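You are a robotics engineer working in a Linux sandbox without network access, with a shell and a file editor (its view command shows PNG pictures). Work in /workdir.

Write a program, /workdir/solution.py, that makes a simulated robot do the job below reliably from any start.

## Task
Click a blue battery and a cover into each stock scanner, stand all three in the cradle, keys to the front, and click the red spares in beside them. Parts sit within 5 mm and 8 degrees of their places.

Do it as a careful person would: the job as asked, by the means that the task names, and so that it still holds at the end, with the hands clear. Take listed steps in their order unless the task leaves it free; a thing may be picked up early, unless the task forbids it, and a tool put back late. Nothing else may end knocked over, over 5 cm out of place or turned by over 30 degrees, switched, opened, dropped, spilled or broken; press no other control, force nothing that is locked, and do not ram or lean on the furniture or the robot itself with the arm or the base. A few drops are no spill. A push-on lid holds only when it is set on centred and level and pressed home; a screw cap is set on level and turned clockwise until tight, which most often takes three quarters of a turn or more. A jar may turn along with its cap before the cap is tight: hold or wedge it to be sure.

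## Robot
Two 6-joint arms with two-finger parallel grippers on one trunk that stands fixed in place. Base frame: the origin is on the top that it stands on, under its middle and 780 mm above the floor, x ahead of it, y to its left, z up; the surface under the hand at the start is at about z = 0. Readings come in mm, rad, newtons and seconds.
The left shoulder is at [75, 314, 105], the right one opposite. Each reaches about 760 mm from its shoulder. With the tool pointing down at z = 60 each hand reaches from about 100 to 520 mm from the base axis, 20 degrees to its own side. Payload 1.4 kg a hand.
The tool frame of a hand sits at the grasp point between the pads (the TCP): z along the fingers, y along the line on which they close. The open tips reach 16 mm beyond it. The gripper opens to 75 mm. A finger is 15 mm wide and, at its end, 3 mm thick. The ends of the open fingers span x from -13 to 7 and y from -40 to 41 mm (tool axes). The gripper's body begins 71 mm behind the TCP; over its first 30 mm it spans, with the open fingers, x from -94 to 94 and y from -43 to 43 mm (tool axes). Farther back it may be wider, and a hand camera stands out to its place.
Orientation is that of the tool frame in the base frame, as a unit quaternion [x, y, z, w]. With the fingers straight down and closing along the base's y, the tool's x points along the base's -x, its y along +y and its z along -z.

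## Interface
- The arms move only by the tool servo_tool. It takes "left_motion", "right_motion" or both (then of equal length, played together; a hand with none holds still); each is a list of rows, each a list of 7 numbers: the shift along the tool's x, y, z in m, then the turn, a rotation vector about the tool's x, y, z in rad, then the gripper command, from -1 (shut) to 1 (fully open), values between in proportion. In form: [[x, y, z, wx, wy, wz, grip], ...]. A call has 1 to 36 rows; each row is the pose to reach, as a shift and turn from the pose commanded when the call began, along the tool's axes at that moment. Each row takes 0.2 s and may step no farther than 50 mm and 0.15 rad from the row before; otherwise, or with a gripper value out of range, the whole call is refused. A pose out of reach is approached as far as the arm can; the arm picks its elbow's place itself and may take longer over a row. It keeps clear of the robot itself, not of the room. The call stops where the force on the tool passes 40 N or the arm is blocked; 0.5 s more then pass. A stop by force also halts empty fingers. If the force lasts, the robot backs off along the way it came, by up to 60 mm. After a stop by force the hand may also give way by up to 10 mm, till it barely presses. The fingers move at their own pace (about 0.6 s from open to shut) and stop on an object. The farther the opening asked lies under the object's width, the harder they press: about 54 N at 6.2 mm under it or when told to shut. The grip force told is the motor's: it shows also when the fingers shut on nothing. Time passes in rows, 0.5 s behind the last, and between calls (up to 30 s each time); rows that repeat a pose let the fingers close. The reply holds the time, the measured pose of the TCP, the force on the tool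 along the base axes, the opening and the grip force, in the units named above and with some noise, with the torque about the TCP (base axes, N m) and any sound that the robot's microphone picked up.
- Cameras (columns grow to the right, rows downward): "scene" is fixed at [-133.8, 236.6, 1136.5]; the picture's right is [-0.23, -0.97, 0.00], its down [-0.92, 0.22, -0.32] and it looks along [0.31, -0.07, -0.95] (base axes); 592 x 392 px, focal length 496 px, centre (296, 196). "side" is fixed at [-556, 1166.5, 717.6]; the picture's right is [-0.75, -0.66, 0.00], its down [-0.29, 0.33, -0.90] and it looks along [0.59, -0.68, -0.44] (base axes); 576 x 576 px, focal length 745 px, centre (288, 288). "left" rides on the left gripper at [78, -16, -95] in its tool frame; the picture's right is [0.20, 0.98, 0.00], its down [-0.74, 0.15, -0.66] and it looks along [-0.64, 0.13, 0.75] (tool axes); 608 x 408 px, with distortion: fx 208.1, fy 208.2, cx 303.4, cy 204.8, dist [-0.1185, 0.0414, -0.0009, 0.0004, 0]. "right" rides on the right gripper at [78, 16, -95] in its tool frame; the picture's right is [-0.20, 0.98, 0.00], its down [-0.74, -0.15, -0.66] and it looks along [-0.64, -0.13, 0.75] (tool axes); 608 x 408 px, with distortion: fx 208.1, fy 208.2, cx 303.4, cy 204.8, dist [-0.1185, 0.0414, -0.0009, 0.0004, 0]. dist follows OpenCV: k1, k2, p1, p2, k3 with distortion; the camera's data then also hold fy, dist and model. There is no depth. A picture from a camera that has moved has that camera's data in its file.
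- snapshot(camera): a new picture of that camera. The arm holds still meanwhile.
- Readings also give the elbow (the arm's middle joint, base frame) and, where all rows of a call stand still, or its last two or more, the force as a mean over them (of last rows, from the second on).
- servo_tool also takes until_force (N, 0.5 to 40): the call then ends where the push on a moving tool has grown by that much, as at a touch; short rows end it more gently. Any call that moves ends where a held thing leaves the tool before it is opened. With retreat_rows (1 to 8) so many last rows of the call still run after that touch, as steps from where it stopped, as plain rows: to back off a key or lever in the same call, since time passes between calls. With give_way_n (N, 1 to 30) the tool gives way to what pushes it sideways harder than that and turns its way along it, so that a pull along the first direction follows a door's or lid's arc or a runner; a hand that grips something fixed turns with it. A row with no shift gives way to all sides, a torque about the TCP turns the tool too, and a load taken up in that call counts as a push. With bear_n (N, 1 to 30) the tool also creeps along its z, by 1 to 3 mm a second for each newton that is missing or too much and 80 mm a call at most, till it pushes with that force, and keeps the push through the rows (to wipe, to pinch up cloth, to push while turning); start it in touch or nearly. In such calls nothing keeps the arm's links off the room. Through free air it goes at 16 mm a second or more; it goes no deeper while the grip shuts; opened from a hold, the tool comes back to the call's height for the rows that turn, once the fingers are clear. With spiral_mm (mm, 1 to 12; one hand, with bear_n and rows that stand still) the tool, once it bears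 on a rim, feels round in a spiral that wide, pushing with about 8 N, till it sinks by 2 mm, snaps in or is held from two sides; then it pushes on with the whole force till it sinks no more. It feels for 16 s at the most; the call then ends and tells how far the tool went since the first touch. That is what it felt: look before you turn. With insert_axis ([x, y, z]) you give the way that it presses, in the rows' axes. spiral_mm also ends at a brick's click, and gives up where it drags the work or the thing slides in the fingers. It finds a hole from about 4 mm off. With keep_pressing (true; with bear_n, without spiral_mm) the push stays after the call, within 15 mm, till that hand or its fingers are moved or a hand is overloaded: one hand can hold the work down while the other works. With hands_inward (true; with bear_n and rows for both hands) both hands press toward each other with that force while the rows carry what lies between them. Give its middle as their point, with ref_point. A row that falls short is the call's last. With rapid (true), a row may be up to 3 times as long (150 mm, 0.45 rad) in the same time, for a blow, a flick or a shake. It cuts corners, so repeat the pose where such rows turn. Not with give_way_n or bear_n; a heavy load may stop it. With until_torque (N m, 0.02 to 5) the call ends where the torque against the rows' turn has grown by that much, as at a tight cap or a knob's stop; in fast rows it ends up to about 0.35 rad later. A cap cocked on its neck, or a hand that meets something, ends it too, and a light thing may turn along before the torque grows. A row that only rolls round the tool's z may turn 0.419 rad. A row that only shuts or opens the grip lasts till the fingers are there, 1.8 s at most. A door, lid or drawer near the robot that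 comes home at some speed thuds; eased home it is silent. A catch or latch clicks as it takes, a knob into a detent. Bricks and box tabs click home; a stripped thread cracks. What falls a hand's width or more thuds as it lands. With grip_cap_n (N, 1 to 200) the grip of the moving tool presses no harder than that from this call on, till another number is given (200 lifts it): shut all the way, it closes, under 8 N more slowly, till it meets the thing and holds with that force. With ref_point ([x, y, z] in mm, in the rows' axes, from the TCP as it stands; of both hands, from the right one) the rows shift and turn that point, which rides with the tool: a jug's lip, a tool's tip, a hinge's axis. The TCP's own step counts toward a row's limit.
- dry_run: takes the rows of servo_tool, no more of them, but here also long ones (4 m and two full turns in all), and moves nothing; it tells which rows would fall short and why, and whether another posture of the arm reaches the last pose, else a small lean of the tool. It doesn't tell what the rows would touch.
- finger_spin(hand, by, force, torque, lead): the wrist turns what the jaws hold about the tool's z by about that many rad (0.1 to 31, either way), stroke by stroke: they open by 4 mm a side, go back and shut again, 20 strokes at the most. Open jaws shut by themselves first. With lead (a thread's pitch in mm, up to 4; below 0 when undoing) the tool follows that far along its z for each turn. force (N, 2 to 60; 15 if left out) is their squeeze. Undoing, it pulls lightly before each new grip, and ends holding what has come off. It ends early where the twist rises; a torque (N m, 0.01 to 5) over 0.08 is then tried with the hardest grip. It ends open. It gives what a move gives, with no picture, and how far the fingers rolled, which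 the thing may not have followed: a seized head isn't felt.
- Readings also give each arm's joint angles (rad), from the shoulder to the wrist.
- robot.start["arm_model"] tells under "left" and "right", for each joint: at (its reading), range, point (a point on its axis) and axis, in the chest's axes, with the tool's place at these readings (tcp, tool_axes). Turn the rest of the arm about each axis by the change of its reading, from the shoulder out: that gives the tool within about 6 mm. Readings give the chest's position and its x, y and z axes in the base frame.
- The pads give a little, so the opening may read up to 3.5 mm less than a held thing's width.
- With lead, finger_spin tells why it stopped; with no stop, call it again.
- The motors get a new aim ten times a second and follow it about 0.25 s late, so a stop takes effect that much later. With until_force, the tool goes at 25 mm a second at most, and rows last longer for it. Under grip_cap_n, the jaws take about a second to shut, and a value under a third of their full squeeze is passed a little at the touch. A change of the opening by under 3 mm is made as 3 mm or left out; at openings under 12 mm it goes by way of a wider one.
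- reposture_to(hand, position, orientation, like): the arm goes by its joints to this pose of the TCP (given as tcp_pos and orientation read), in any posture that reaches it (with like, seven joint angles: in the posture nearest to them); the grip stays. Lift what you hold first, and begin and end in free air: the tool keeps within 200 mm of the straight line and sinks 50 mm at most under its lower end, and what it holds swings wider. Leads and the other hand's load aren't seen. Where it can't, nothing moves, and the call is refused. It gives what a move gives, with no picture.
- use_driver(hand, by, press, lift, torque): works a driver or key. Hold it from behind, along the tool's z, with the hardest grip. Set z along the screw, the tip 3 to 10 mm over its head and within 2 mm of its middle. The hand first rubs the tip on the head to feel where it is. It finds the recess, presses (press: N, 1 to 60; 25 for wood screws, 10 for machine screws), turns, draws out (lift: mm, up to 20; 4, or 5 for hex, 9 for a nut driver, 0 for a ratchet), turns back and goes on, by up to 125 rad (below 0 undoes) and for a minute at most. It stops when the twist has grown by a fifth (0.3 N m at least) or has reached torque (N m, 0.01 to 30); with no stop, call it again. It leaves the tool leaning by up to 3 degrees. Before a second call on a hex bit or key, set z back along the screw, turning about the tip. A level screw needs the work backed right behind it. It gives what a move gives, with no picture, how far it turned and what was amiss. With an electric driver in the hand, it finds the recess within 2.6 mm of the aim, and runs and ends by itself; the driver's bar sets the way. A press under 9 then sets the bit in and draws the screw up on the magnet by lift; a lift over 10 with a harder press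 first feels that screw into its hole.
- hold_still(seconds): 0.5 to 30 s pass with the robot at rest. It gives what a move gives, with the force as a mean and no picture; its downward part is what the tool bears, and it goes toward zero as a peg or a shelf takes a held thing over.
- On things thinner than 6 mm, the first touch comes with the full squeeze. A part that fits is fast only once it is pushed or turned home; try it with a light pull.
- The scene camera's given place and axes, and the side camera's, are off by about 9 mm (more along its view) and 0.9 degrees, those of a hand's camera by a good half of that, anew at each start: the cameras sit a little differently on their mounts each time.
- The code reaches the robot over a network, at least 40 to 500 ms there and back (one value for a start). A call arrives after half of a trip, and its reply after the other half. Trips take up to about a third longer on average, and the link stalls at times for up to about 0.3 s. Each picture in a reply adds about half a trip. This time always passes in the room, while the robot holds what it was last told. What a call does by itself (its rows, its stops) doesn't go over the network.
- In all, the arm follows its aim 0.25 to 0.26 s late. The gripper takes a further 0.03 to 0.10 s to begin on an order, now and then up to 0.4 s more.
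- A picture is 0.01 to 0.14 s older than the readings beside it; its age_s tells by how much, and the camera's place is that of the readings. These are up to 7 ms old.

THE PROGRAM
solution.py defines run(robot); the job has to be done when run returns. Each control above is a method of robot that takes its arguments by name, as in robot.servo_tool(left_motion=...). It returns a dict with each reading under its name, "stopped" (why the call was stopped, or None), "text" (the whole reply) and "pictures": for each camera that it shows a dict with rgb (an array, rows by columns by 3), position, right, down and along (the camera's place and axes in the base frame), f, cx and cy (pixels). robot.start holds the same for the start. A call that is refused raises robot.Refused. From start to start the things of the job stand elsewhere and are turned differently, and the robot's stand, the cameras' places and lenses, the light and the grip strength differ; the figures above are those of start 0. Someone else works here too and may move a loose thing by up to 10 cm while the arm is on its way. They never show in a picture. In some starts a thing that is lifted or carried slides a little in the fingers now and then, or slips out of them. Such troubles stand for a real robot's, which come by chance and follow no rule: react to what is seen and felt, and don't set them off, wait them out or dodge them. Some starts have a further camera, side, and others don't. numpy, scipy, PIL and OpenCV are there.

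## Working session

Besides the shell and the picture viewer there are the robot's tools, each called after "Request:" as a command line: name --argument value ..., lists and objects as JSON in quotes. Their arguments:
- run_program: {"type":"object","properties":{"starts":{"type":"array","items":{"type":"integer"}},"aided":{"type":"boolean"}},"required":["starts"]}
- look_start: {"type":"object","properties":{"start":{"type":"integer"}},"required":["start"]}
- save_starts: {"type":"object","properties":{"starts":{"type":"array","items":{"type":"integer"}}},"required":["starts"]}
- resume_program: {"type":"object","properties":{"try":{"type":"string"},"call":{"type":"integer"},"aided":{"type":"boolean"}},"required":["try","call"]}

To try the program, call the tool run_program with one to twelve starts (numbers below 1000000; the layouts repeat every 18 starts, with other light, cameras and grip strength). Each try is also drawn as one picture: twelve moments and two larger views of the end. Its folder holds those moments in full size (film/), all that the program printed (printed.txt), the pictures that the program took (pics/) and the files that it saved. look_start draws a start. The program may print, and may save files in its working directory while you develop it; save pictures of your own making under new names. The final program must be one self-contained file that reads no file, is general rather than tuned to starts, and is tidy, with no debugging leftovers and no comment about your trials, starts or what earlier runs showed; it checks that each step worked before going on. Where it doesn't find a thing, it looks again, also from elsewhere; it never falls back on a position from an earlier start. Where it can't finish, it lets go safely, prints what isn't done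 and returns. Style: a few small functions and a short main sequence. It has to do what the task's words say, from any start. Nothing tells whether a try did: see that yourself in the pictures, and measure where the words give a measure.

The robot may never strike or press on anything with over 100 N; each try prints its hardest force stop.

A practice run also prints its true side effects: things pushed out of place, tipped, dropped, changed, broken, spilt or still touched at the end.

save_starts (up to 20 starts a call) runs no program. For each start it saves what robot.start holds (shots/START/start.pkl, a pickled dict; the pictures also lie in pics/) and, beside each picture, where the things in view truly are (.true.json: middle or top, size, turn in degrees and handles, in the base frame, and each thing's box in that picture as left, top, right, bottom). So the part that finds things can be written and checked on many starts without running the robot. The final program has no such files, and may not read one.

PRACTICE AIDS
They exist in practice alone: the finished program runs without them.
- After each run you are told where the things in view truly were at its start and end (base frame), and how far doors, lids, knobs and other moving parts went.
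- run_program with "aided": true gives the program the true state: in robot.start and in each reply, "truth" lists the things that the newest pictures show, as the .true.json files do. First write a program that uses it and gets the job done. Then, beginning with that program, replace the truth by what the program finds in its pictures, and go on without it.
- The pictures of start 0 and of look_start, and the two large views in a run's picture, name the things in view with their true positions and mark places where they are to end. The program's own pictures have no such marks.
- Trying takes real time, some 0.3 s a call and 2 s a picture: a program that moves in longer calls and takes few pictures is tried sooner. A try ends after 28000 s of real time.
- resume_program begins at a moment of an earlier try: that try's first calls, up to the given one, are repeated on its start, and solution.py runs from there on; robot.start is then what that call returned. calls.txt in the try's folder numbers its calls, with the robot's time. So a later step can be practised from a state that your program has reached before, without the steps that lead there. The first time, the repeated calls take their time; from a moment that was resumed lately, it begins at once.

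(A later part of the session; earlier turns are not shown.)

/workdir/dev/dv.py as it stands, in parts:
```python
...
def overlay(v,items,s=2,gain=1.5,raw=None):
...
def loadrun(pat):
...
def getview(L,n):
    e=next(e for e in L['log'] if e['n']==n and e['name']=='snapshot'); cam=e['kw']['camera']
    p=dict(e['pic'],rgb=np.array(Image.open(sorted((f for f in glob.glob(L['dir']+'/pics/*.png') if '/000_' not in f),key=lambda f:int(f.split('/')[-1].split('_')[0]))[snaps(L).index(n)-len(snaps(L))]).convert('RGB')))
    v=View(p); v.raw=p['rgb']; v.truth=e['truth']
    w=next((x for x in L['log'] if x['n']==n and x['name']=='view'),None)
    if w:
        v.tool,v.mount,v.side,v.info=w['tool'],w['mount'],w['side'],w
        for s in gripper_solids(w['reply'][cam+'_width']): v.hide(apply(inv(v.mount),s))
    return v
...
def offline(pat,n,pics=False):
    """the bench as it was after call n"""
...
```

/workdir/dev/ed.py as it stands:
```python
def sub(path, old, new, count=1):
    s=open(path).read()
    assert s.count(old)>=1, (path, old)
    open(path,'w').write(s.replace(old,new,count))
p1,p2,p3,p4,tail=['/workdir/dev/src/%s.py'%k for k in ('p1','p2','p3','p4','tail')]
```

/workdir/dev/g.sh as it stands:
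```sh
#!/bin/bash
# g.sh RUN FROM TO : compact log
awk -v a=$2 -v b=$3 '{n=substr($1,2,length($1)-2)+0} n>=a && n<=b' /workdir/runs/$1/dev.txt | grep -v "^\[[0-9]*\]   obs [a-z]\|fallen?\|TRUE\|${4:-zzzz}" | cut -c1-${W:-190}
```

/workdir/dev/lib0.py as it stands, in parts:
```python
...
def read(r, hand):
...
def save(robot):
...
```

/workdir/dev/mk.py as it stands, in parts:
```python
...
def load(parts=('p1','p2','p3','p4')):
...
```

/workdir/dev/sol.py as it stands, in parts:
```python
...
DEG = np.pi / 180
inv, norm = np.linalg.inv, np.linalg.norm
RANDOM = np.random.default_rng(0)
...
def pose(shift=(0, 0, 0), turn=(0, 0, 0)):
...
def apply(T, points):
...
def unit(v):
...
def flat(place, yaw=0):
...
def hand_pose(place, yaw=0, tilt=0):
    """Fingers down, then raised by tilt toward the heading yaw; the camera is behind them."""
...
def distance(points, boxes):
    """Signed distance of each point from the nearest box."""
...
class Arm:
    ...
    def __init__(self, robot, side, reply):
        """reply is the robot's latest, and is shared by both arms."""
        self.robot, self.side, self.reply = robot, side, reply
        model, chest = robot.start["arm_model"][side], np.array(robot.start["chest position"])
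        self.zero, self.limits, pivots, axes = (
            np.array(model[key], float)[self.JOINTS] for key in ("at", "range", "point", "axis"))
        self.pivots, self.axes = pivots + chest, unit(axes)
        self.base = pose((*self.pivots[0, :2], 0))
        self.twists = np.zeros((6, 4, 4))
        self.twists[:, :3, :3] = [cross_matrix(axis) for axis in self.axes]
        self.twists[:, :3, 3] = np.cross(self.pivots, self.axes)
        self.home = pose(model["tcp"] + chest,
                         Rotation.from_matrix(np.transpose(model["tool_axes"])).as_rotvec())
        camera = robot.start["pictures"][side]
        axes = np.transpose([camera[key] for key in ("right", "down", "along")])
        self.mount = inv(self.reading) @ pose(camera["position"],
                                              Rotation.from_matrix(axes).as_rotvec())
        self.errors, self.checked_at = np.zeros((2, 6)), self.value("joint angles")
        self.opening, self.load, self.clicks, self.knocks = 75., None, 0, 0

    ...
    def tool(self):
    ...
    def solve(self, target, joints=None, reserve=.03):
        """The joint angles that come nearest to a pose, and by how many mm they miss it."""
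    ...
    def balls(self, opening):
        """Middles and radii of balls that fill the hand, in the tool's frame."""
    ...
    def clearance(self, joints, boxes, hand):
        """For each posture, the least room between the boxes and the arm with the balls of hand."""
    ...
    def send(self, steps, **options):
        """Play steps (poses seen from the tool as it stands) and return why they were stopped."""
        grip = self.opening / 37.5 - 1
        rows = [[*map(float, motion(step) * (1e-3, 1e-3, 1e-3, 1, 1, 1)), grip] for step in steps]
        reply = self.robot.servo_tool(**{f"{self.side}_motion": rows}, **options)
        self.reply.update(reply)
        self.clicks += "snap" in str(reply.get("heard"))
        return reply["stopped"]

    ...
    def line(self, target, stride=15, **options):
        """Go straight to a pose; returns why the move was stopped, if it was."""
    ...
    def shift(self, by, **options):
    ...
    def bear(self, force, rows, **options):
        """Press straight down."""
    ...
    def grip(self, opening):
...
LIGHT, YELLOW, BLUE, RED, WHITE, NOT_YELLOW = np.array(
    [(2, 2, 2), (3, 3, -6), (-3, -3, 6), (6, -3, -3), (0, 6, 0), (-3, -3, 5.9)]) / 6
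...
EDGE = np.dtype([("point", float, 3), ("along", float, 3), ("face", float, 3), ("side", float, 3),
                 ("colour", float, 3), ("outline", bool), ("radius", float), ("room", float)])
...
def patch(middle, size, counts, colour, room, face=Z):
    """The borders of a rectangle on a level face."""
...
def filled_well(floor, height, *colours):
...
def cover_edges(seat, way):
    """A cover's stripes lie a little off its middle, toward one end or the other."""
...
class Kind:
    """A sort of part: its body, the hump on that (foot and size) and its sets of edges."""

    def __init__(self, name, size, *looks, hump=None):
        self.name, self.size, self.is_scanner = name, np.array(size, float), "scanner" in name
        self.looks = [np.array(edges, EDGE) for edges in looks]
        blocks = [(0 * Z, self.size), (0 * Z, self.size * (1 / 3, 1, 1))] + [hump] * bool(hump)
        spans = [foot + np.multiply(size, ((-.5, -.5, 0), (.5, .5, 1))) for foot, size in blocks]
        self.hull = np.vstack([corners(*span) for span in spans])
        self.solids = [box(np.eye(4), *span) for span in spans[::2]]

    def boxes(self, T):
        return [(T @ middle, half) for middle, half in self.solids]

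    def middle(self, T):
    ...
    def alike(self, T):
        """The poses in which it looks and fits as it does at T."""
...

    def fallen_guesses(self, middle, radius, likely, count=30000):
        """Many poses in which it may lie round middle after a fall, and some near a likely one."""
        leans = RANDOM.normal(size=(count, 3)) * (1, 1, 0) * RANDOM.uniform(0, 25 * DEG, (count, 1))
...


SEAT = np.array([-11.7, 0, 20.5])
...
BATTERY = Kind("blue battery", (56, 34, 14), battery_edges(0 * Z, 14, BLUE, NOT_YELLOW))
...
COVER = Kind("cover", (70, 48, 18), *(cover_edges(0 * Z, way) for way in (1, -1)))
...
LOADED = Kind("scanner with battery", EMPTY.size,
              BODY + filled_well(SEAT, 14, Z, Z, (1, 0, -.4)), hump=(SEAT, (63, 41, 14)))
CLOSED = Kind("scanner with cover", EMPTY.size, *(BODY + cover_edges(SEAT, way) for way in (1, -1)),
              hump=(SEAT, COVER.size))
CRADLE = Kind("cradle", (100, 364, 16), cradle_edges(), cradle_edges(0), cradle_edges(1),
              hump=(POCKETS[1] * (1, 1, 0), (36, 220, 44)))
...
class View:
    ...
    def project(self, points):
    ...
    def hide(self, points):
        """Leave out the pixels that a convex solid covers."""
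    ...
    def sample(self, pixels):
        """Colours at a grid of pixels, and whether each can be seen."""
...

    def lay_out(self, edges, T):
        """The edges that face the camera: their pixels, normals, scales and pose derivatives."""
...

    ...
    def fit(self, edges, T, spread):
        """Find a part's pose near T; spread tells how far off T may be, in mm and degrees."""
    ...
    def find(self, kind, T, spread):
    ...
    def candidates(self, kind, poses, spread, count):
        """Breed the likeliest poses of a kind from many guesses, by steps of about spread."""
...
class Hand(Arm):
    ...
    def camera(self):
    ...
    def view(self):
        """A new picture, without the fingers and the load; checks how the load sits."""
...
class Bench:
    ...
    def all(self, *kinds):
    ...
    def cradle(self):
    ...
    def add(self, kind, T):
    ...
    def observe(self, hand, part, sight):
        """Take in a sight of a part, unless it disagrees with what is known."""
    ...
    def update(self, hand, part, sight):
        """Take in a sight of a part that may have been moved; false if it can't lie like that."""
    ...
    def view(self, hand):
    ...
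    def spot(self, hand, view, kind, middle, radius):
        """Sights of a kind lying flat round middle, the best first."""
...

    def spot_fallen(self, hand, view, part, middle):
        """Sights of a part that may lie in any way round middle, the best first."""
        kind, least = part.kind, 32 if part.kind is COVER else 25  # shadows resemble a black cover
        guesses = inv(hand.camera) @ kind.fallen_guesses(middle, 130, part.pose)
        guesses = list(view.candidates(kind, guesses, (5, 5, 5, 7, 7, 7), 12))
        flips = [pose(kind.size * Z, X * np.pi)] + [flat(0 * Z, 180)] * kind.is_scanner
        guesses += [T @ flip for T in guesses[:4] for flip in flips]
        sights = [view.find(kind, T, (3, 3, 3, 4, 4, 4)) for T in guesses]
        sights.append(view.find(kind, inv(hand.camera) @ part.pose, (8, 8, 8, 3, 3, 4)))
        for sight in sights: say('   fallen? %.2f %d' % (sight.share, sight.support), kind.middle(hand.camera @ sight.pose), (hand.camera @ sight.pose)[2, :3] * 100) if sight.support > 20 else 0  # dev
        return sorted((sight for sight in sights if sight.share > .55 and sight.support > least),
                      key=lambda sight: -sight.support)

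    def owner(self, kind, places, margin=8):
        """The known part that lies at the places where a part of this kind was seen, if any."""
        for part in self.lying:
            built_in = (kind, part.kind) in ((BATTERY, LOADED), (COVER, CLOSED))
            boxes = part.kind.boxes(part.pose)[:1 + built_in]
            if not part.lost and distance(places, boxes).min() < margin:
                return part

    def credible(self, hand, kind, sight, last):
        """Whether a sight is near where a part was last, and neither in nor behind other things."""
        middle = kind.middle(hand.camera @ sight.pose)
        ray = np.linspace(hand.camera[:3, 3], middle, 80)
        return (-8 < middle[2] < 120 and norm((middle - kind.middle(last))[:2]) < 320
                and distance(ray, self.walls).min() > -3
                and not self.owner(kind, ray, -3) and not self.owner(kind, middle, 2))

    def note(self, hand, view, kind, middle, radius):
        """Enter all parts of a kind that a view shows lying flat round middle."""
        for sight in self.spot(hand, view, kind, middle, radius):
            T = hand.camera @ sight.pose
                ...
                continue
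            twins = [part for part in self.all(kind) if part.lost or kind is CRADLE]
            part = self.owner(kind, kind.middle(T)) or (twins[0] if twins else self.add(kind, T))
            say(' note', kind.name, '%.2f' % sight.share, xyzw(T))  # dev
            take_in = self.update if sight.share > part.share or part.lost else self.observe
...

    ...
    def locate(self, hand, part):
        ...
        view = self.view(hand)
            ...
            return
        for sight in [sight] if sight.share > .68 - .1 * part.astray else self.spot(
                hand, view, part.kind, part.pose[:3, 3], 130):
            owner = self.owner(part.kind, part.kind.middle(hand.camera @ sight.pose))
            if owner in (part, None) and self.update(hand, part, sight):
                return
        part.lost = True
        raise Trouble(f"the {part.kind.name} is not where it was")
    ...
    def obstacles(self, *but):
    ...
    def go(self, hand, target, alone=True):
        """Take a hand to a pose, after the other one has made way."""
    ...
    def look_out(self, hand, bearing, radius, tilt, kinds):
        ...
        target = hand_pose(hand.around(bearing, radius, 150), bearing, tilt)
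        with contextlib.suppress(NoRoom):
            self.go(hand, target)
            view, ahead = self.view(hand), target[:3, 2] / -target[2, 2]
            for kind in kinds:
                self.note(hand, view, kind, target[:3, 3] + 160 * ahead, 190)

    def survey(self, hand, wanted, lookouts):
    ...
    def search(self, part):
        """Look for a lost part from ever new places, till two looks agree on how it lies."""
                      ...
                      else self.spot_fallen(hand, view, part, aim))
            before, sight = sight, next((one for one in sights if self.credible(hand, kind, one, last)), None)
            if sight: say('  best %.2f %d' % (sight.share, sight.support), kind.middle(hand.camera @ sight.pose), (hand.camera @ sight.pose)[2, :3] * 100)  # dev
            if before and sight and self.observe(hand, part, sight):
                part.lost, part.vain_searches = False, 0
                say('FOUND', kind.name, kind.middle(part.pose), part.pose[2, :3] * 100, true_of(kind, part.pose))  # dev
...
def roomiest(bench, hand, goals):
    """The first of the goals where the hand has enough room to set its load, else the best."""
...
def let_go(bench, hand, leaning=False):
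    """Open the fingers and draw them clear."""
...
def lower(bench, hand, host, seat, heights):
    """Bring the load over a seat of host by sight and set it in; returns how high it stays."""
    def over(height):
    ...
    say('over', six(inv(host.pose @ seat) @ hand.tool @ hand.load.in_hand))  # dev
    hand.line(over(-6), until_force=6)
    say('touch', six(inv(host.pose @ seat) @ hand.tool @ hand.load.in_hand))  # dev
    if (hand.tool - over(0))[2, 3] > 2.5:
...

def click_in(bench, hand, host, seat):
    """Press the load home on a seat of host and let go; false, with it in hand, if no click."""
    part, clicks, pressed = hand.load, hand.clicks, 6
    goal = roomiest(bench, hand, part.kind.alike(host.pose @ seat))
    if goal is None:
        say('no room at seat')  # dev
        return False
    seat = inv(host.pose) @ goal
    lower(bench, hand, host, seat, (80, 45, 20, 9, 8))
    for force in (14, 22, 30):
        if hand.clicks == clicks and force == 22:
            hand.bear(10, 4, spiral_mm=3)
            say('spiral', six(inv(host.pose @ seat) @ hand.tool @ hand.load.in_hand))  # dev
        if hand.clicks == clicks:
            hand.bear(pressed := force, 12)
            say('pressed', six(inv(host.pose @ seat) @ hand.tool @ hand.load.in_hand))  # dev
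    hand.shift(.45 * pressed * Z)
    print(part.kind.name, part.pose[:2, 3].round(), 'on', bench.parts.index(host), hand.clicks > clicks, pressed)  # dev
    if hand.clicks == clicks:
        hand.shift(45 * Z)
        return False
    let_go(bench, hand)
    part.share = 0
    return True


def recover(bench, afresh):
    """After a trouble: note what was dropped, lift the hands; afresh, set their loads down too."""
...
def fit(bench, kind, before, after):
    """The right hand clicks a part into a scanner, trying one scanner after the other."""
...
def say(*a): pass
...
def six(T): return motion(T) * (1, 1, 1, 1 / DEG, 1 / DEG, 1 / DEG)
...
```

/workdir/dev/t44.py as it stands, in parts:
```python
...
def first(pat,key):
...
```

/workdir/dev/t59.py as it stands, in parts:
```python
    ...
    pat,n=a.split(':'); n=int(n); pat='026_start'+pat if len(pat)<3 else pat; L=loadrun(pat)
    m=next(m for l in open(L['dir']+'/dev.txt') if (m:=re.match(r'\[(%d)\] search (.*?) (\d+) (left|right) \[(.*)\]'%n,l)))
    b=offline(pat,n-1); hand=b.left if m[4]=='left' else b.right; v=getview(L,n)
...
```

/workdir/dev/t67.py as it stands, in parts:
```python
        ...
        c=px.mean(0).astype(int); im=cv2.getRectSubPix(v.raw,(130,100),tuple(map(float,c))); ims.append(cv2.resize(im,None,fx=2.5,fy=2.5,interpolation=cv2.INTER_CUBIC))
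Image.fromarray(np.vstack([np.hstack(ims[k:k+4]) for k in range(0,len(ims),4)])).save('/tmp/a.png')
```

```bash
cd /workdir/dev && W=170 ./g.sh 027_start36 708 719 | head -30; grep -h -B3 "is not where it was" ../runs/027_start3[48]/dev.txt ../runs/027_start4[01]/dev.txt ../runs/027_start36/dev.txt | grep -E "locate|REJ|TROUBLE" | cut -c1-170
```

```text
[712] search red spare 0 left [249.1 185.3  15.5]
[712]   best 0.92 76 [248.4 180.8  30. ] [  1.1   1.5 100. ]
[714] search red spare 1 left [248.4 180.8  30. ]
[714]   best 0.77 60 [247.1 181.8  27.9] [  3.1   0.5 100. ]
[714] FOUND red spare [247.6 181.5  28.8] [  2.2   1.  100. ] {'name': 'spare battery', 'centre': [243.0, 182.0, 31.0], 'size': [34.0, 56.0, 19.0], 'yaw': -89.0, 'tilt': 
[714] take right red spare [  0.    0.   28.8 107.3 107.3 -33.8] 67.0
[718] locate red spare 0.25 -36
[718] TROUBLE the red spare is not where it was
[718] STEP add_spare
[177] locate blue battery 0.31 -22
[177] TROUBLE the blue battery is not where it was
[577]   obs REJECTED scanner with cover [296.5 385.1  69.2 177.8] miss [ 0.8 -1.2  2.9  1.1  3.6  1.5] chi 29
[578] locate scanner with cover 0.55 28
[578]   obs REJECTED scanner with cover [296.5 385.1  69.2 177.8] miss [ 0.9 -1.5  2.9  1.3  3.7  1.9] chi 75
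[578] TROUBLE the scanner with cover is not where it was
[751] locate scanner with battery 0.00 -105
[751] TROUBLE the scanner with battery is not where it was
[759] locate cover 0.36 -26
[759] TROUBLE the cover is not where it was
[846]   obs REJECTED cover [117.4 -50.4  15.6 -88.9] miss [ 1.4 -1.5 -0.3 -2.3  2.3  0.4] chi 29
[847] locate cover 0.47 64
[847]   obs REJECTED cover [117.4 -50.4  15.6 -88.9] miss [ 1.2 -2.1 -0.2 -2.9  3.   0.4] chi 43
[847] TROUBLE the cover is not where it was
[289] locate blue battery 0.31 36
[289] TROUBLE the blue battery is not where it was
[242] locate blue battery 0.31 -18
[242] TROUBLE the blue battery is not where it was
[83]   obs REJECTED empty scanner [309.8 160.    9.7 -88.1] miss [-1.4 -0.1  3.   4.5 -0.   0.6] chi 79
[84] locate empty scanner 0.48 79
[84]   obs REJECTED empty scanner [309.8 160.    9.7 -88.1] miss [-1.5  0.   3.   4.5 -0.   0.5] chi 79
[84] TROUBLE the empty scanner is not where it was
[94] locate empty scanner 0.45 -2
[94] TROUBLE the empty scanner is not where it was
[718] locate red spare 0.25 -36
[718] TROUBLE the red spare is not where it was
```

```bash
cd /workdir/dev && export PYTHONPATH=.:$PYTHONPATH OMP_NUM_THREADS=1 && cat > e4.py <<'EOF'
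from ed import *
import re
s=open(p3).read()
a,b=s.index('    def spot_fallen('),s.index('    def note(')
s=s[:a]+'''    def spot_fallen(self, hand, view, part, middle):
        """Sights of a part that may lie in any way round middle, the best first."""
        kind = part.kind
        guesses = inv(hand.camera) @ kind.fallen_guesses(middle, 130, part.pose)
        if kind is COVER:  # by their edges alone, gaps and shadows pass for covers
            guesses = guesses[np.argsort(-view.blackness(guesses))[:8000]]
        guesses = list(view.candidates(kind, guesses, (5, 5, 5, 7, 7, 7), 12))
        flips = [pose(kind.size * Z, X * np.pi)] + [flat(0 * Z, 180)] * kind.is_scanner
        guesses += [T @ flip for T in guesses[:4] for flip in flips]
        sights = [view.find(kind, T, (3, 3, 3, 4, 4, 4)) for T in guesses]
        sights.append(view.find(kind, inv(hand.camera) @ part.pose, (8, 8, 8, 3, 3, 4)))
        for sight in sights: say('   fallen? %.2f %d' % (sight.share, sight.support), kind.middle(hand.camera @ sight.pose), (hand.camera @ sight.pose)[2, :3] * 100) if sight.support > 20 else 0  # dev
        return sorted((sight for sight in sights if sight.share > .55 and sight.support > 25
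                       and (kind is not COVER or view.blackness(sight.pose[None]) > .7)),
                      key=lambda sight: -sight.support)

    def credible(self, hand, part, sight, last):
        """Whether a sight is near where a part was last, in the clear, and not of another one."""
        kind, eye = part.kind, hand.camera[:3, 3]
        middle = kind.middle(hand.camera @ sight.pose)
        ray, beyond = np.linspace(eye, middle, 80), np.linspace(middle, 1.3 * middle - .3 * eye, 20)
        for other in self.lying:
            if other is not part and not other.lost and kind is not CRADLE:
                body, *hump = other.kind.boxes(other.pose)
                like = hump if other.kind.carries is kind else [body] * (other.kind is kind and not hump)
                if (distance(ray, [body]).min() < -3 or distance(middle, [body]) < 2
                        or like and distance(beyond, like).min() < 3):
                    return False
        return (-8 < middle[2] < 120 and norm((middle - kind.middle(last))[:2]) < 320
                and distance(ray, self.walls).min() > -3)

'''+s[b:]
open(p3,'w').write(s)
sub(p3, '''            twins = [part for part in self.all(kind) if part.lost or kind is CRADLE]
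            part = self.owner(kind, kind.middle(T)) or (twins[0] if twins else self.add(kind, T))
''', '''            known = [part for part in self.lying if not part.lost
                     and distance(kind.middle(T), part.kind.boxes(part.pose)) < 8]
            known += [part for part in self.all(kind) if part.lost or kind is CRADLE]
            part = known[0] if known else self.add(kind, T)
''')
sub(p3, '''        for sight in [sight] if sight.share > .68 - .1 * part.astray else self.spot(
                hand, view, part.kind, part.pose[:3, 3], 130):
            owner = self.owner(part.kind, part.kind.middle(hand.camera @ sight.pose))
            if owner in (part, None) and self.update(hand, part, sight):
                return
''', '''        clear = sight.share > .68 or sight.share > .45 and sight.support > 25
        for sight in [sight] if clear else self.spot(hand, view, part.kind, part.pose[:3, 3], 130):
            if self.credible(hand, part, sight, part.pose) and self.update(hand, part, sight):
                return
''')
sub(p3, "self.credible(hand, kind, one, last)", "self.credible(hand, part, one, last)")
sub(p3, "            if before and sight and self.observe(hand, part, sight):\n", '''            if (before and sight and norm(kind.middle(hand.camera @ sight.pose) - aim) < 20
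                    and self.observe(hand, part, sight)):
''')
sub(p3, '''            with contextlib.suppress(NoRoom):
                self.go(hand, side @ hand_pose((-back, 0, height + up), 0, tilt))
                if not hand.load and hand.opening < 75:
                    hand.grip(75)
                return hand, self.view(hand)
''', '''            target = side @ hand_pose((-back, 0, height + up), 0, tilt)
            if hand.clearance(hand.solve(target)[0], self.obstacles(), hand.balls(75)) > 30:
                with contextlib.suppress(NoRoom):
                    self.go(hand, target)
                    if not hand.load and hand.opening < 75:
                        hand.grip(75)
                    return hand, self.view(hand)
''')
sub(p2, '''    """A sort of part: its body, the hump on that (foot and size) and its sets of edges."""

    def __init__(self, name, size, *looks, hump=None):
        self.name, self.size, self.is_scanner = name, np.array(size, float), "scanner" in name
        self.looks = [np.array(edges, EDGE) for edges in looks]
''', '''    """A sort of part: its body, the hump on that (foot and size) and its sets of edges."""

    def __init__(self, name, size, *looks, hump=None, carries=None):
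        self.name, self.size, self.is_scanner = name, np.array(size, float), "scanner" in name
        self.looks, self.carries = [np.array(edges, EDGE) for edges in looks], carries
''')
sub(p2, "BODY + filled_well(SEAT, 14, Z, Z, (1, 0, -.4)), hump=(SEAT, (63, 41, 14)))", "BODY + filled_well(SEAT, 14, Z, Z, (1, 0, -.4)),\n              hump=(SEAT, (63, 41, 14)), carries=BATTERY)")
sub(p2, "              hump=(SEAT, COVER.size))", "              hump=(SEAT, COVER.size), carries=COVER)")
sub(p2, '''    def lay_out(self, edges, T):''', '''    def blackness(self, poses):
        """For each pose of a cover, which share of its inside is black in the picture."""
        colours, seen = self.sample(self.project(apply(poses, .7 * COVER.hull + 2.7 * Z)))
        black = seen & (colours.max(-1) < 80) & (colours @ YELLOW < 3)
        return black.sum(-1) / np.maximum(seen.sum(-1), 10)

    def lay_out(self, edges, T):''')
sub(p2, "likely, count=30000):", "likely, count=29000):")
# clicks
sub(p1, "self.opening, self.load, self.clicks, self.knocks = 75., None, 0, 0", "self.opening, self.load, self.clicked, self.knocks = 75., None, False, 0")
sub(p1, '''self.clicks += "snap" in str(reply.get("heard"))''', '''self.clicked |= "snap" in str(reply.get("heard"))''')
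sub(p4, "    hand.line(over(-6), until_force=6)\n", "    hand.clicked = False\n    hand.line(over(-6), until_force=6)\n")
s=open(p4).read()
a,b=s.index('def click_in('),s.index('def recover(')
s=s[:a]+'''def click_in(bench, hand, host, seat):
    """Press the load home on a seat of host and let go; false, with it in hand, if no click."""
    part, pressed = hand.load, 6
    goal = roomiest(bench, hand, part.kind.alike(host.pose @ seat))
    if goal is None:
        say('no room at seat')  # dev
        return False
    seat = inv(host.pose) @ goal
    fits = lower(bench, hand, host, seat, (80, 45, 20, 9, 8)) < 12
    for force in (14, 22, 30) if fits else ():
        if not hand.clicked and force == 22:
            hand.bear(10, 4, spiral_mm=3)
            say('spiral', six(inv(host.pose @ seat) @ hand.tool @ hand.load.in_hand))  # dev
        if not hand.clicked:
            hand.bear(pressed := force, 12)
            say('pressed', six(inv(host.pose @ seat) @ hand.tool @ hand.load.in_hand))  # dev
    hand.shift(.45 * pressed * Z)
    print(part.kind.name, part.pose[:2, 3].round(), 'on', bench.parts.index(host), hand.clicked, pressed)  # dev
    if not (fits and hand.clicked):
        hand.shift(45 * Z)
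        return False
    let_go(bench, hand)
    part.share = 0
    return True


'''+s[b:]
open(p4,'w').write(s)
EOF
python3 e4.py
cat > t69.py <<'EOF'
# the present search on the pictures of earlier searches: is the best credible sight a true part?
from dv import *
import re,sys,collections
NAMES={'blue':'scanner battery','red':'spare battery','cover':'battery cover'}
tot=collections.Counter()
for d in sorted(glob.glob('/workdir/runs/'+sys.argv[2])):
    pat=d.split('/')[-1]; L=loadrun(pat); c=0
    for l in open(L['dir']+'/dev.txt'):
        m=re.match(r'\[(\d+)\] search (.*?) (\d+) (left|right) \[(.*)\]',l)
        if not m or int(m[3])>3 or not re.search(sys.argv[1],m[2]): continue
        c+=1
        if c>24: break
        n=int(m[1]); b=offline(pat,n-1); hand=b.left if m[4]=='left' else b.right; v=getview(L,n)
        part=next(p for p in b.parts if p.lost and p.kind.name==m[2] and p.share); kind=part.kind
        for k,seat in b.in_cradle:
            if k is CLOSED: v.hide(apply(inv(hand.camera)@b.cradle.pose@seat,k.hull))
        aim=np.array(m[5].split(),float)
        ss=b.spot_fallen(hand,v,part,aim); ok=[s for s in ss if b.credible(hand,part,s,part.pose)]
        ts=[t for t in v.truth or [] if t['name']==NAMES.get(kind.name.split()[0],'stock scanner')]
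        def info(s):
            T=hand.camera@s.pose; c=kind.middle(T)
            if not ts: return 'false','no truth'
            t=min(ts,key=lambda t:norm(t['centre']-c)); off=norm(t['centre']-c); tilt=np.arccos(np.clip(T[2,2],-1,1))/DEG
            return 'false' if off>28 else 'true' if abs(tilt-t['tilt'])<25 else 'turned','%.2f %d %s off %.0f tilt %.0f/%s'%(s.share,s.support,c.round().astype(int),off,tilt,t['tilt'])
        tag,txt=info(ok[0]) if ok else ('none','')
        tot[tag]+=1
        if tag!='true': print(pat[-2:],n,m[3],tag,txt,'|',*[info(s)[1]+(' ok' if any(s is o for o in ok) else ' REJ') for s in ss if info(s)[0]=='true'][:1],flush=True)
print(tot)
EOF
(timeout 570 python3 t69.py '^cover' '026*' > /tmp/o1.txt 2>&1 &) ; timeout 570 python3 t69.py '^cover' '027*'; sleep 3; cat /tmp/o1.txt
```

```text
31 329 1 turned 0.97 50 [129  10  31] off 2 tilt 179/4 | 0.59 48 [129  10  31] off 2 tilt 1/4 ok
31 416 0 none  |
31 420 1 none  |
31 422 2 false 0.81 32 [335 248  46] off 296 tilt 129/160 |
31 438 0 none  | 1.00 122 [ 444 -159   20] off 7 tilt 3/0 REJ
31 440 1 false 0.66 30 [ 536 -225   25] off 71 tilt 158/0 | 0.79 66 [ 441 -165   15] off 12 tilt 3/0 REJ
31 442 2 false 0.72 34 [ 538 -264   49] off 79 tilt 111/0 | 0.96 116 [ 457 -248   15] off 13 tilt 3/0 REJ
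31 444 3 false 0.66 28 [ 479 -307   81] off 90 tilt 136/0 | 0.96 90 [ 440 -163   16] off 12 tilt 3/0 REJ
31 604 0 none  | 0.65 34 [207   9  34] off 5 tilt 2/0 REJ
31 608 1 none  | 0.83 56 [200   3  43] off 12 tilt 1/0 REJ
31 610 2 none  | 0.85 58 [199   4  42] off 12 tilt 3/0 REJ
31 612 3 false 0.70 34 [310 -44  35] off 40 tilt 39/161 | 0.78 75 [200   1  39] off 12 tilt 2/0 REJ
35 326 0 none  |
38 404 1 none  |
38 410 3 false 0.79 28 [279  11  46] off 53 tilt 96/14 |
40 604 2 none  |
41 381 0 turned 0.88 44 [209   9  45] off 7 tilt 174/0 | 0.79 59 [290  14  32] off 10 tilt 2/0 REJ
Counter({'true': 54, 'none': 9, 'false': 6, 'turned': 2})
18 520 1 none  | 0.79 60 [297   2  37] off 10 tilt 3/0 REJ
18 626 0 none  | 0.70 34 [205  18  56] off 19 tilt 16/0 REJ
18 628 1 none  |
18 633 2 none  | 0.85 68 [296   6  32] off 11 tilt 2/0 REJ
18 637 3 none  | 0.74 42 [213   5  35] off 10 tilt 1/0 REJ
18 648 0 none  |
18 650 1 none  | 0.74 42 [295   1  34] off 9 tilt 0/0 REJ
18 653 2 none  |
18 657 3 false 0.75 40 [511 -59  38] off 233 tilt 38/0 | 0.97 65 [294   3  36] off 7 tilt 0/0 REJ
20 277 1 none  |
20 279 2 false 0.70 29 [340  40  50] off 97 tilt 73/180 |
20 316 0 none  |
20 351 1 false 0.93 36 [245 -16  47] off 143 tilt 84/180 | 0.69 30 [367 -52  31] off 27 tilt 167/180 ok
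24 362 1 turned 0.90 44 [209  -6  43] off 13 tilt 172/4 | 0.93 72 [286  -1  39] off 15 tilt 3/0 REJ
Counter({'true': 30, 'none': 10, 'false': 3, 'turned': 1})
```

```bash
cd /workdir/dev && export PYTHONPATH=.:$PYTHONPATH OMP_NUM_THREADS=1 && cat > t70.py <<'EOF'
# covers fitted from their true poses, with overlays
from dv import *
import sys,re
ims=[]
for a in sys.argv[1:]:
    pat,n=a.split(':'); n=int(n); L=loadrun(pat); v=getview(L,n); cam=v.tool@v.mount
    m=next(m for l in open(L['dir']+'/dev.txt') if (m:=re.match(r'\[(%d)\] search (.*?) (\d+) (left|right) \[(.*)\]'%n,l))); aim=np.array(m[5].split(),float)
    ts=[t for t in v.truth if t['name']=='battery cover']; t=min(ts,key=lambda t:norm((t['centre']-aim)[:2])-200*(t['tilt']>100))
    best=None
    for k in range(25):
        T=flat(t['centre'],t['yaw']+90)@pose(RANDOM.normal(0,5,3),RANDOM.normal(0,.2*(3<t['tilt']<175)+.03,3))@pose(turn=X*np.pi*(t['tilt']>90))@pose(-9*Z)
        s=v.find(COVER,inv(cam)@T,(4,4,4,4,4,4))
        if best is None or s.support>best.support: best=s
    print(a,t['centre'],t['tilt'],'%.2f %d'%(best.share,best.support),COVER.middle(cam@best.pose).round(),'black',v.blackness(best.pose[None]))
    c=v.project(COVER.middle(best.pose)[None])[0]; im=overlay(v,[(COVER.looks[0],best.pose)],s=3,gain=2.2)
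    ims.append(cv2.getRectSubPix(im,(400,400),(float(3*c[0]),float(3*c[1]))))
while len(ims)%4: ims.append(ims[0]*0)
Image.fromarray(np.vstack([np.hstack(ims[k:k+4]) for k in range(0,len(ims),4)])).save('/tmp/a.png')
EOF
rm -f /tmp/a.png; timeout 500 python3 t70.py 027_start31:416 027_start31:438 027_start31:329 027_start41:381 026_start24:362 026_start20:277 027_start35:326 027_start38:404
```

```text
027_start31:416 [270.0, -41.0, 45.0] 160 0.66 20 [265. -35.  35.] black [1.]
027_start31:438 [270.0, -41.0, 45.0] 160 0.65 36 [263. -42.  40.] black [1.]
027_start31:329 [129.0, 12.0, 32.0] 4 0.59 48 [129.  11.  31.] black [0.94]
027_start41:381 [208.0, 7.0, 38.0] 0 0.78 46 [209.   8.  44.] black [1.]
026_start24:362 [198.0, 0.0, 40.0] 4 0.78 50 [210.  -7.  42.] black [1.]
026_start20:277 [387.0, -34.0, 9.0] 180 0.00 0 [394. -40.   3.] black [0.]
027_start35:326 [125.0, 10.0, 32.0] 4 0.76 91 [124.   9.  32.] black [1.]
027_start38:404 [266.0, -41.0, 45.0] 14 0.41 22 [265. -49.  57.] black [1.]
```

View /tmp/a.png

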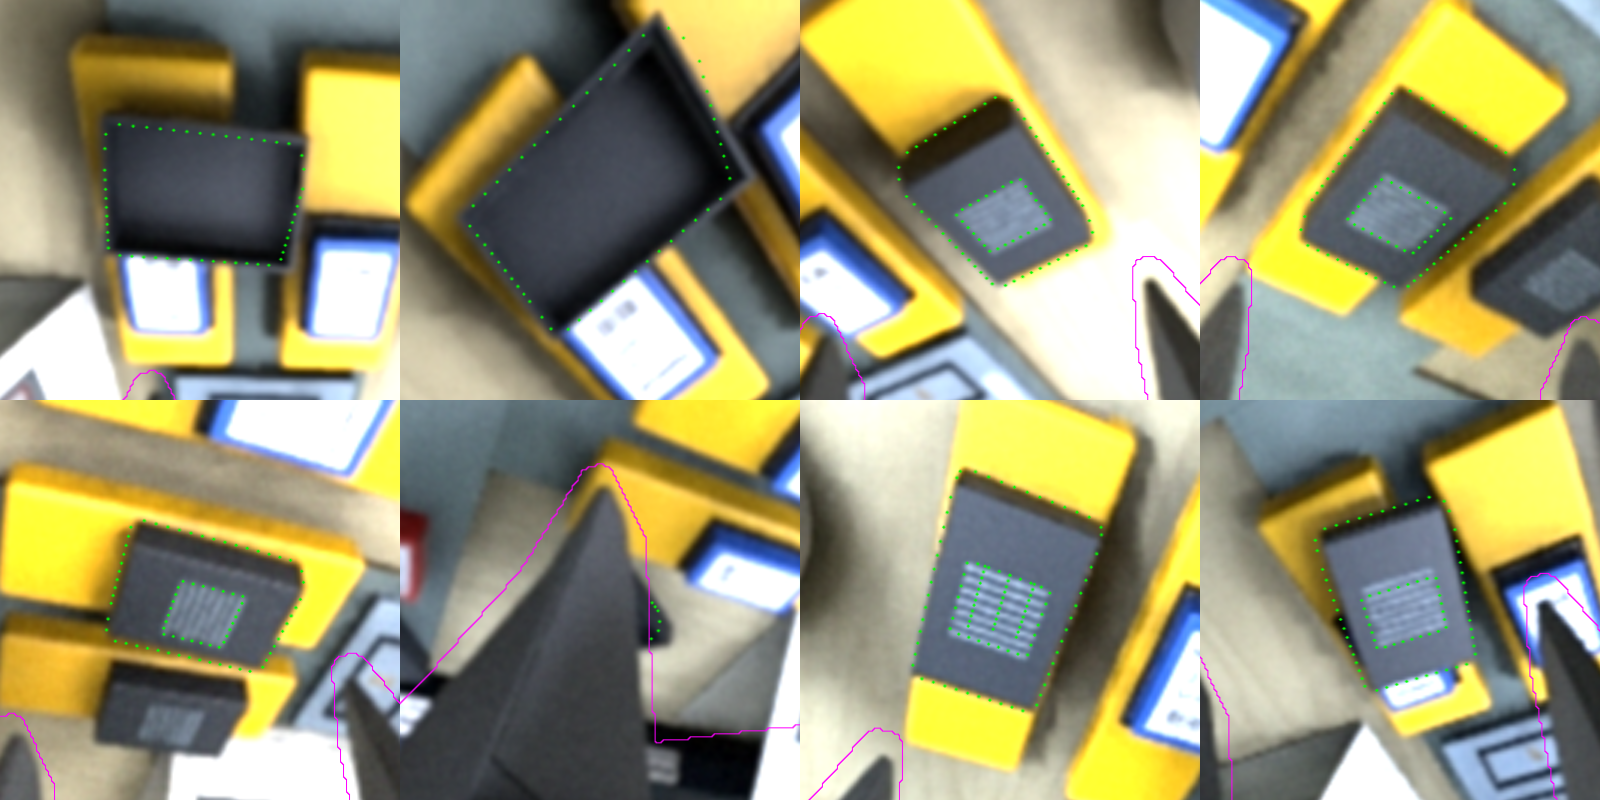

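```bash
cd /workdir/dev && export PYTHONPATH=.:$PYTHONPATH OMP_NUM_THREADS=1 && cat > t71.py <<'EOF'
# the inner rim of an upturned cover: which size fits?
from dv import *
import sys,re
cases=[]
for d in sorted(glob.glob('/workdir/runs/02[5-7]*')):
    L=loadrun(d.split('/')[-1]); c=0
    for e in L['log']:
        if e['name']=='snapshot' and c<7:
            for t in e['truth'] or []:
                if t['name']=='battery cover' and t['tilt']>150 and t['centre'][2]<60:
                    w=next((x for x in L['log'] if x['n']==e['n'] and x['name']=='view'),None)
                    if not w: continue
                    cam=w['tool']@w['mount']; p=apply(inv(cam),[t['centre']])[0]
                    if norm(p)>270 or p[2]<.8*norm(p): continue
                    v=getview(L,e['n']); u=v.project(p[None])[0].astype(int)
                    if 20<u[1]<390 and 20<u[0]<590 and v.hidden[u[1]-15:u[1]+15,u[0]-15:u[0]+15].sum()==0: cases.append((d[-11:],e['n'],v,cam,t)); c+=1
print(len(cases))
for d,n,v,cam,t in cases:
    out=[]
    for size in (None,(66,44),(64.6,42.6),(63.4,41.4)):
        edges=np.array(cover_edges(0*Z,1)+(patch(0*Z,size,(10,7),-LIGHT,2.2,-Z) if size else []),EDGE); best=None
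        for k in range(10):
            T=flat(t['centre'],t['yaw']+90)@pose(RANDOM.normal(0,4,3),RANDOM.normal(0,.2*(3<t['tilt']<175)+.03,3))@pose(turn=X*np.pi)@pose(-9*Z)
            s=v.fit(edges,inv(cam)@T,(4,4,4,4,4,4))
            if best is None or s.support>best.support: best=s
        out.append('%.2f %3d dz%3.0f'%(best.share,best.support,COVER.middle(cam@best.pose)[2]-t['centre'][2]))
    print(d,n,t['tilt'],' | '.join(out),flush=True)
EOF
timeout 560 python3 t71.py
```

```text
37
026_start20 283 180 0.72  34 dz-10 | 0.60  31 dz -2 | 0.56  27 dz -3 | 0.56  29 dz -3
026_start20 286 180 0.94  48 dz  1 | 0.60  37 dz  1 | 0.60  23 dz  1 | 0.50  27 dz -1
026_start20 292 180 0.94  48 dz  0 | 0.58  35 dz  0 | 0.58  35 dz -0 | 0.67  31 dz -0
026_start20 300 180 0.86  31 dz -1 | 0.75  31 dz -0 | 0.70  28 dz  0 | 0.65  25 dz  1
026_start20 302 180 0.60  20 dz -1 | 0.65  20 dz -1 | 0.40  20 dz  2 | 0.65  21 dz -1
026_start20 353 180 0.90  48 dz -8 | 0.71  44 dz -4 | 0.65  34 dz  0 | 0.53  28 dz -9
026_start21 344 180 1.00  52 dz -3 | 0.79  62 dz -2 | 0.79  52 dz -3 | 0.79  52 dz -3
026_start21 347 180 0.81  40 dz -3 | 0.71  35 dz -2 | 0.54  17 dz -3 | 0.62  25 dz -5
026_start21 350 180 0.81  34 dz -2 | 0.73  41 dz -2 | 0.67  33 dz -3 | 0.63  23 dz -4
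026_start21 356 180 0.35  21 dz -1 | 0.57  20 dz -2 | 0.70  27 dz -4 | 0.65  26 dz -3
026_start21 358 180 0.86  31 dz -2 | 0.67  26 dz -2 | 0.35  21 dz -2 | 0.65  24 dz -3
026_start25 708 160 0.53   4 dz-12 | 0.38  -2 dz -8 | 0.35 -24 dz -5 | 0.23 -28 dz  0
026_start25 716 160 0.20  12 dz  9 | 0.29 -12 dz -2 | 0.32  -6 dz -2 | 0.29  -6 dz 11
026_start25 719 160 0.50  28 dz 13 | 0.26 -20 dz -2 | 0.35 -24 dz  4 | 0.32  -4 dz 13
026_start25 728 160 0.53   8 dz -0 | 0.27 -17 dz 11 | 0.38 -13 dz  8 | 0.18 -18 dz -8
026_start25 730 156 0.41  -2 dz -6 | 0.29 -24 dz  1 | 0.22 -24 dz 12 | 0.12 -27 dz  3
026_start26 755 180 0.65  16 dz -9 | 0.45  -3 dz -9 | 0.45  -7 dz  1 | 0.40  28 dz  9
026_start26 767 180 0.53   8 dz -8 | 0.40   7 dz 13 | 0.40  -6 dz 10 | 0.45  -3 dz -3
026_start26 782 180 0.70  28 dz  8 | 0.50   1 dz 11 | 0.40   9 dz -1 | 0.57  12 dz  7
026_start26 794 180 0.45  12 dz -4 | 0.44  -4 dz -2 | 0.46  -2 dz -3 | 0.45  28 dz  8
026_start26 806 180 0.53   8 dz-11 | 0.40  -7 dz -9 | 0.40 -12 dz -7 | 0.38  -6 dz -9
026_start26 809 180 0.37   0 dz  8 | 0.10  -4 dz 14 | 0.30   4 dz 17 | 0.38 -12 dz  1
026_start26 816 180 0.90  48 dz  1 | 0.75  27 dz  2 | 0.94  48 dz  2 | 0.85  46 dz  1
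027_start31 416 160 0.47  18 dz -6 | 0.44   6 dz -5 | 0.48  -2 dz -1 | 0.43  -8 dz -1
027_start31 438 160 0.70  32 dz -7 | 0.38   4 dz -7 | 0.52   4 dz -2 | 0.56  26 dz -9
027_start31 522 160 0.55  26 dz -7 | 0.47   5 dz  4 | 0.47   4 dz -5 | 0.56  12 dz -7
027_start31 553 160 0.69  30 dz -5 | 0.29   2 dz -5 | 0.41  18 dz -7 | 0.50   6 dz -3
027_start31 558 160 0.59  22 dz-11 | 0.58  14 dz -1 | 0.35  -8 dz -2 | 0.33 -12 dz  4
027_start31 562 160 0.59  22 dz -4 | 0.50   2 dz -3 | 0.29 -16 dz -4 | 0.46   0 dz  2
027_start31 604 161 0.66  22 dz -5 | 0.50   2 dz  5 | 0.45  -4 dz -1 | 0.44  -6 dz -6
027_start34 570 173 0.62  26 dz  3 | 0.15 -13 dz  5 | 0.50  12 dz  4 | 0.48   5 dz -7
027_start34 572 173 0.55  12 dz  5 | 0.46   8 dz -5 | 0.50   9 dz  6 | 0.39  10 dz -7
027_start34 575 173 0.34  -2 dz  0 | 0.27 -31 dz  6 | 0.35 -16 dz  4 | 0.40  -8 dz 10
027_start34 577 173 0.30   4 dz  4 | 0.30   0 dz  2 | 0.30 -20 dz  2 | 0.17 -32 dz 18
027_start34 578 173 0.22 -26 dz  2 | 0.05 -18 dz -6 | 0.00 -22 dz -2 | 0.31 -18 dz  1
027_start34 582 173 0.69  32 dz  6 | 0.54  11 dz 14 | 0.42  -5 dz-10 | 0.40  10 dz  5
027_start34 584 173 0.62  20 dz -5 | 0.52  13 dz -3 | 0.36   7 dz-11 | 0.46  -6 dz  1
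```

```bash
cd /workdir/dev && export PYTHONPATH=.:$PYTHONPATH OMP_NUM_THREADS=1 && cat > e5.py <<'EOF'
from ed import *
s=open(p3).read()
a,b=s.index('    def spot_fallen('),s.index('    def credible(')
s=s[:a]+'''    def spot_fallen(self, hand, view, part, middle):
        """Sights of a part that may lie in any way round middle, the best first."""
        def ranked(sights):  # a marked face has more edges that can fail to show
            return sorted(sights, key=lambda one: -one.support - 10 * (inv(one.pose)[2, 3] > 0))

        kind, spread = part.kind, (3, 3, 3, 4, 4, 4)
        guesses = inv(hand.camera) @ kind.fallen_guesses(middle, 130, part.pose)
        if kind is COVER:  # by their edges alone, gaps and shadows pass for covers
            guesses = guesses[np.argsort(-view.blackness(guesses))[:8000]]
        sights = [view.find(kind, T, spread)
                  for T in view.candidates(kind, guesses, (5, 5, 5, 7, 7, 7), 14)]
        sights.append(view.find(kind, inv(hand.camera) @ part.pose, (8, 8, 8, 3, 3, 4)))
        flips = [pose(kind.size * Z, X * np.pi)] + [flat(0 * Z, 180)] * kind.is_scanner
        sights += [view.find(kind, sight.pose @ flip, spread)
                   for sight in ranked(sights)[:5] for flip in flips]
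        for sight in sights: say('   fallen? %.2f %d' % (sight.share, sight.support), kind.middle(hand.camera @ sight.pose), (hand.camera @ sight.pose)[2, :3] * 100) if sight.support > 20 else 0  # dev
        return ranked(sight for sight in sights if sight.share > .55 and sight.support > 25
                      and (kind is not COVER or view.blackness(sight.pose[None]) > .7))

'''+s[b:]
open(p3,'w').write(s)
EOF
python3 e5.py; (timeout 575 python3 t69.py '^cover' '02[67]*' > /tmp/o1.txt 2>&1 &) ; timeout 575 python3 t69.py 'blue|red' '02[67]*' | cut -c1-130; cut -c1-70 /tmp/o1.txt
```

```text
28 196 1 none  | 0.88 72 [234 -59  31] off 8 tilt 5/0 REJ
30 172 1 turned 0.82 32 [ 237 -178   30] off 4 tilt 155/23 | 0.88 72 [ 238 -175   26] off 3 tilt 24/23 REJ
33 259 0 false no truth |
33 261 1 none  |
33 265 2 false no truth |
33 269 3 false no truth |
33 350 0 false no truth |
33 352 1 false no truth |
33 435 0 false no truth |
33 439 1 false no truth |
33 443 2 none  |
33 445 3 false no truth |
33 462 0 false no truth |
33 464 1 false no truth |
35 652 0 turned 0.96 42 [337 -34  20] off 15 tilt 38/180 | 0.91 62 [241 116  29] off 5 tilt 5/0 REJ
35 658 2 false 0.86 36 [345 -52  31] off 31 tilt 134/180 | 0.88 40 [341 -32   4] off 9 tilt 176/180 ok
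36 726 1 none  |
40 298 1 none  | 0.94 78 [279 -58  26] off 15 tilt 2/0 REJ
41 249 2 none  | 0.75 62 [282  19  37] off 3 tilt 2/0 REJ
Counter({'true': 134, 'false': 11, 'none': 6, 'turned': 2})
18 520 1 none  | 0.79 60 [298   2  36] off 11 tilt 2/0 REJ
18 626 0 none  | 0.71 44 [204  19  58] off 22 tilt 18/0 REJ
18 628 1 false 0.66 26 [241   8  58] off 39 tilt 103/0 |
18 633 2 none  | 0.85 68 [296   5  33] off 10 tilt 1/0 REJ
18 637 3 none  | 0.59 28 [212  -2  30] off 17 tilt 4/0 REJ
18 648 0 none  |
18 650 1 none  | 0.74 44 [295   1  33] off 9 tilt 1/0 REJ
18 653 2 none  |
18 657 3 none  | 0.79 54 [294   2  35] off 8 tilt 1/0 REJ
20 272 0 false 0.62 35 [237  83  49] off 194 tilt 94/180 |
20 277 1 none  |
20 279 2 none  |
20 316 0 false 0.92 32 [306 140  37] off 124 tilt 69/90 |
20 351 1 false 0.88 44 [525  25  23] off 161 tilt 33/180 | 0.72 34 [38
21 369 0 none  |
31 416 0 false 0.94 48 [232 131  31] off 177 tilt 35/160 |
31 420 1 none  |
31 422 2 none  |
31 438 0 none  | 0.97 118 [ 443 -159   21] off 8 tilt 2/0 REJ
31 440 1 false 0.59 26 [ 532 -224   29] off 68 tilt 157/0 | 0.79 66 [ 
31 442 2 false 0.62 31 [ 496 -198   58] off 68 tilt 55/0 | 0.98 120 [ 
31 444 3 none  | 0.96 87 [ 440 -162   15] off 11 tilt 3/0 REJ
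31 604 0 none  | 0.65 34 [207   8  36] off 4 tilt 1/0 REJ
31 608 1 none  | 0.87 66 [200   1  41] off 12 tilt 1/0 REJ
31 610 2 none  | 0.88 62 [199   3  41] off 12 tilt 1/0 REJ
31 612 3 false 0.75 40 [310 -15  28] off 51 tilt 139/161 | 0.72 65 [19
35 326 0 none  |
38 399 0 turned 0.64 36 [265 -41  47] off 3 tilt 63/14 |
38 404 1 false 0.60 28 [355  46  46] off 125 tilt 68/14 |
38 406 2 none  |
38 410 3 none  |
40 606 3 none  |
Counter({'true': 83, 'none': 22, 'false': 9, 'turned': 1})
```

```bash
cd /workdir/dev && export PYTHONPATH=.:$PYTHONPATH OMP_NUM_THREADS=1 && cat > t72.py <<'EOF'
# why the particle search misses: best score near the truth in each round
from dv import *
import sys,re,sol
od=sol.distinct
for a in sys.argv[1:]:
    pat,n=a.split(':'); n=int(n); L=loadrun(pat); v=getview(L,n)
    m=next(m for l in open(L['dir']+'/dev.txt') if (m:=re.match(r'\[(%d)\] search (.*?) (\d+) (left|right) \[(.*)\]'%n,l))); aim=np.array(m[5].split(),float)
    b=offline(pat,n-1); hand=b.left if m[4]=='left' else b.right; cam=hand.camera
    part=next(p for p in b.parts if p.lost and p.kind.name==m[2] and p.share)
    ts=[t for t in v.truth if t['name']=='battery cover']; t=min(ts,key=lambda t:norm((t['centre']-aim)[:2])-200*(t['tilt']>100))
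    def d(kind,poses,count):
        out=od(kind,poses,count); c=apply(cam@out,[9*Z])[:,0]; off=norm(np.cross(c-cam[:3,3],unit(t['centre']-cam[:3,3])),axis=1)
        k=np.nonzero(off<12)[0][:2]; print('   ',[(int(i),c[i].round().tolist(),int(np.arccos((cam@out[i])[2,2])/DEG)) for i in k]); return out
    sol.distinct=d; print(a,t['centre'],t['tilt'],aim)
    for s in b.spot_fallen(hand,v,part,aim)[:2]: print('  ->',s.share,s.support,COVER.middle(cam@s.pose))
EOF
timeout 500 python3 t72.py 027_start35:326 027_start31:438 026_start21:369 027_start38:404
```

```text
027_start35:326 [125.0, 10.0, 32.0] 4 [151.   11.7  15. ]
    [(0, [128.0, 5.0, 29.0], 1), (22, [131.0, 17.0, 23.0], 8)]
    [(0, [126.0, 8.0, 33.0], 9), (19, [132.0, 11.0, 14.0], 8)]
    [(3, [125.0, 10.0, 32.0], 8), (21, [127.0, 12.0, 44.0], 169)]
    [(4, [124.0, 11.0, 36.0], 3), (23, [126.0, 16.0, 42.0], 171)]
    [(4, [124.0, 13.0, 38.0], 6), (19, [127.0, 14.0, 41.0], 171)]
    [(6, [124.0, 13.0, 38.0], 6), (21, [126.0, 15.0, 43.0], 176)]
    [(5, [123.0, 13.0, 38.0], 4)]
  -> 0.7608695652173914 91 [123.41   9.59  31.89]
  -> 0.65625 30 [123.35   9.02  30.71]
027_start31:438 [270.0, -41.0, 45.0] 160 [344.3 -20.8  15. ]
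    [(40, [263.0, -34.0, 19.0], 3), (50, [260.0, -36.0, 23.0], 175)]
    [(15, [262.0, -50.0, 53.0], 22), (41, [261.0, -37.0, 23.0], 15)]
    [(23, [262.0, -50.0, 53.0], 22), (32, [264.0, -36.0, 26.0], 17)]
    [(20, [261.0, -47.0, 51.0], 26), (29, [264.0, -41.0, 27.0], 13)]
    [(23, [263.0, -38.0, 27.0], 13), (24, [260.0, -48.0, 50.0], 31)]
    [(10, [261.0, -45.0, 46.0], 31), (27, [263.0, -39.0, 26.0], 12)]
    [(12, [261.0, -46.0, 45.0], 30)]
026_start21:369 [249.0, -151.0, 43.0] 90 [ 248.5 -149.4   15. ]
    [(0, [277.0, -147.0, 6.0], 11), (1, [251.0, -155.0, 45.0], 83)]
    [(0, [248.0, -153.0, 38.0], 90), (2, [241.0, -154.0, 49.0], 87)]
    [(0, [243.0, -156.0, 50.0], 81), (2, [261.0, -144.0, 30.0], 149)]
    [(0, [253.0, -149.0, 34.0], 90), (1, [243.0, -156.0, 50.0], 81)]
    [(0, [240.0, -157.0, 53.0], 78), (1, [253.0, -148.0, 36.0], 92)]
    [(0, [241.0, -157.0, 53.0], 79), (1, [253.0, -148.0, 36.0], 95)]
    [(0, [241.0, -158.0, 54.0], 81), (2, [263.0, -144.0, 30.0], 151)]
  -> 0.8260869565217391 50 [ 252.01 -150.56   37.69]
  -> 0.75 36 [ 251.13 -151.07   38.97]
027_start38:404 [266.0, -41.0, 45.0] 14 [268.2 -39.   45.4]
    [(0, [261.0, -53.0, 59.0], 13), (1, [270.0, -36.0, 33.0], 16)]
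    [(2, [261.0, -53.0, 59.0], 13), (7, [273.0, -35.0, 37.0], 21)]
    [(3, [261.0, -56.0, 63.0], 6), (20, [272.0, -34.0, 35.0], 25)]
    [(4, [262.0, -55.0, 63.0], 5), (5, [257.0, -83.0, 83.0], 16)]
    [(4, [255.0, -86.0, 88.0], 21), (6, [260.0, -57.0, 63.0], 5)]
    [(4, [255.0, -85.0, 87.0], 24), (8, [260.0, -57.0, 63.0], 3)]
    [(6, [257.0, -85.0, 87.0], 22), (9, [260.0, -57.0, 63.0], 3)]
```

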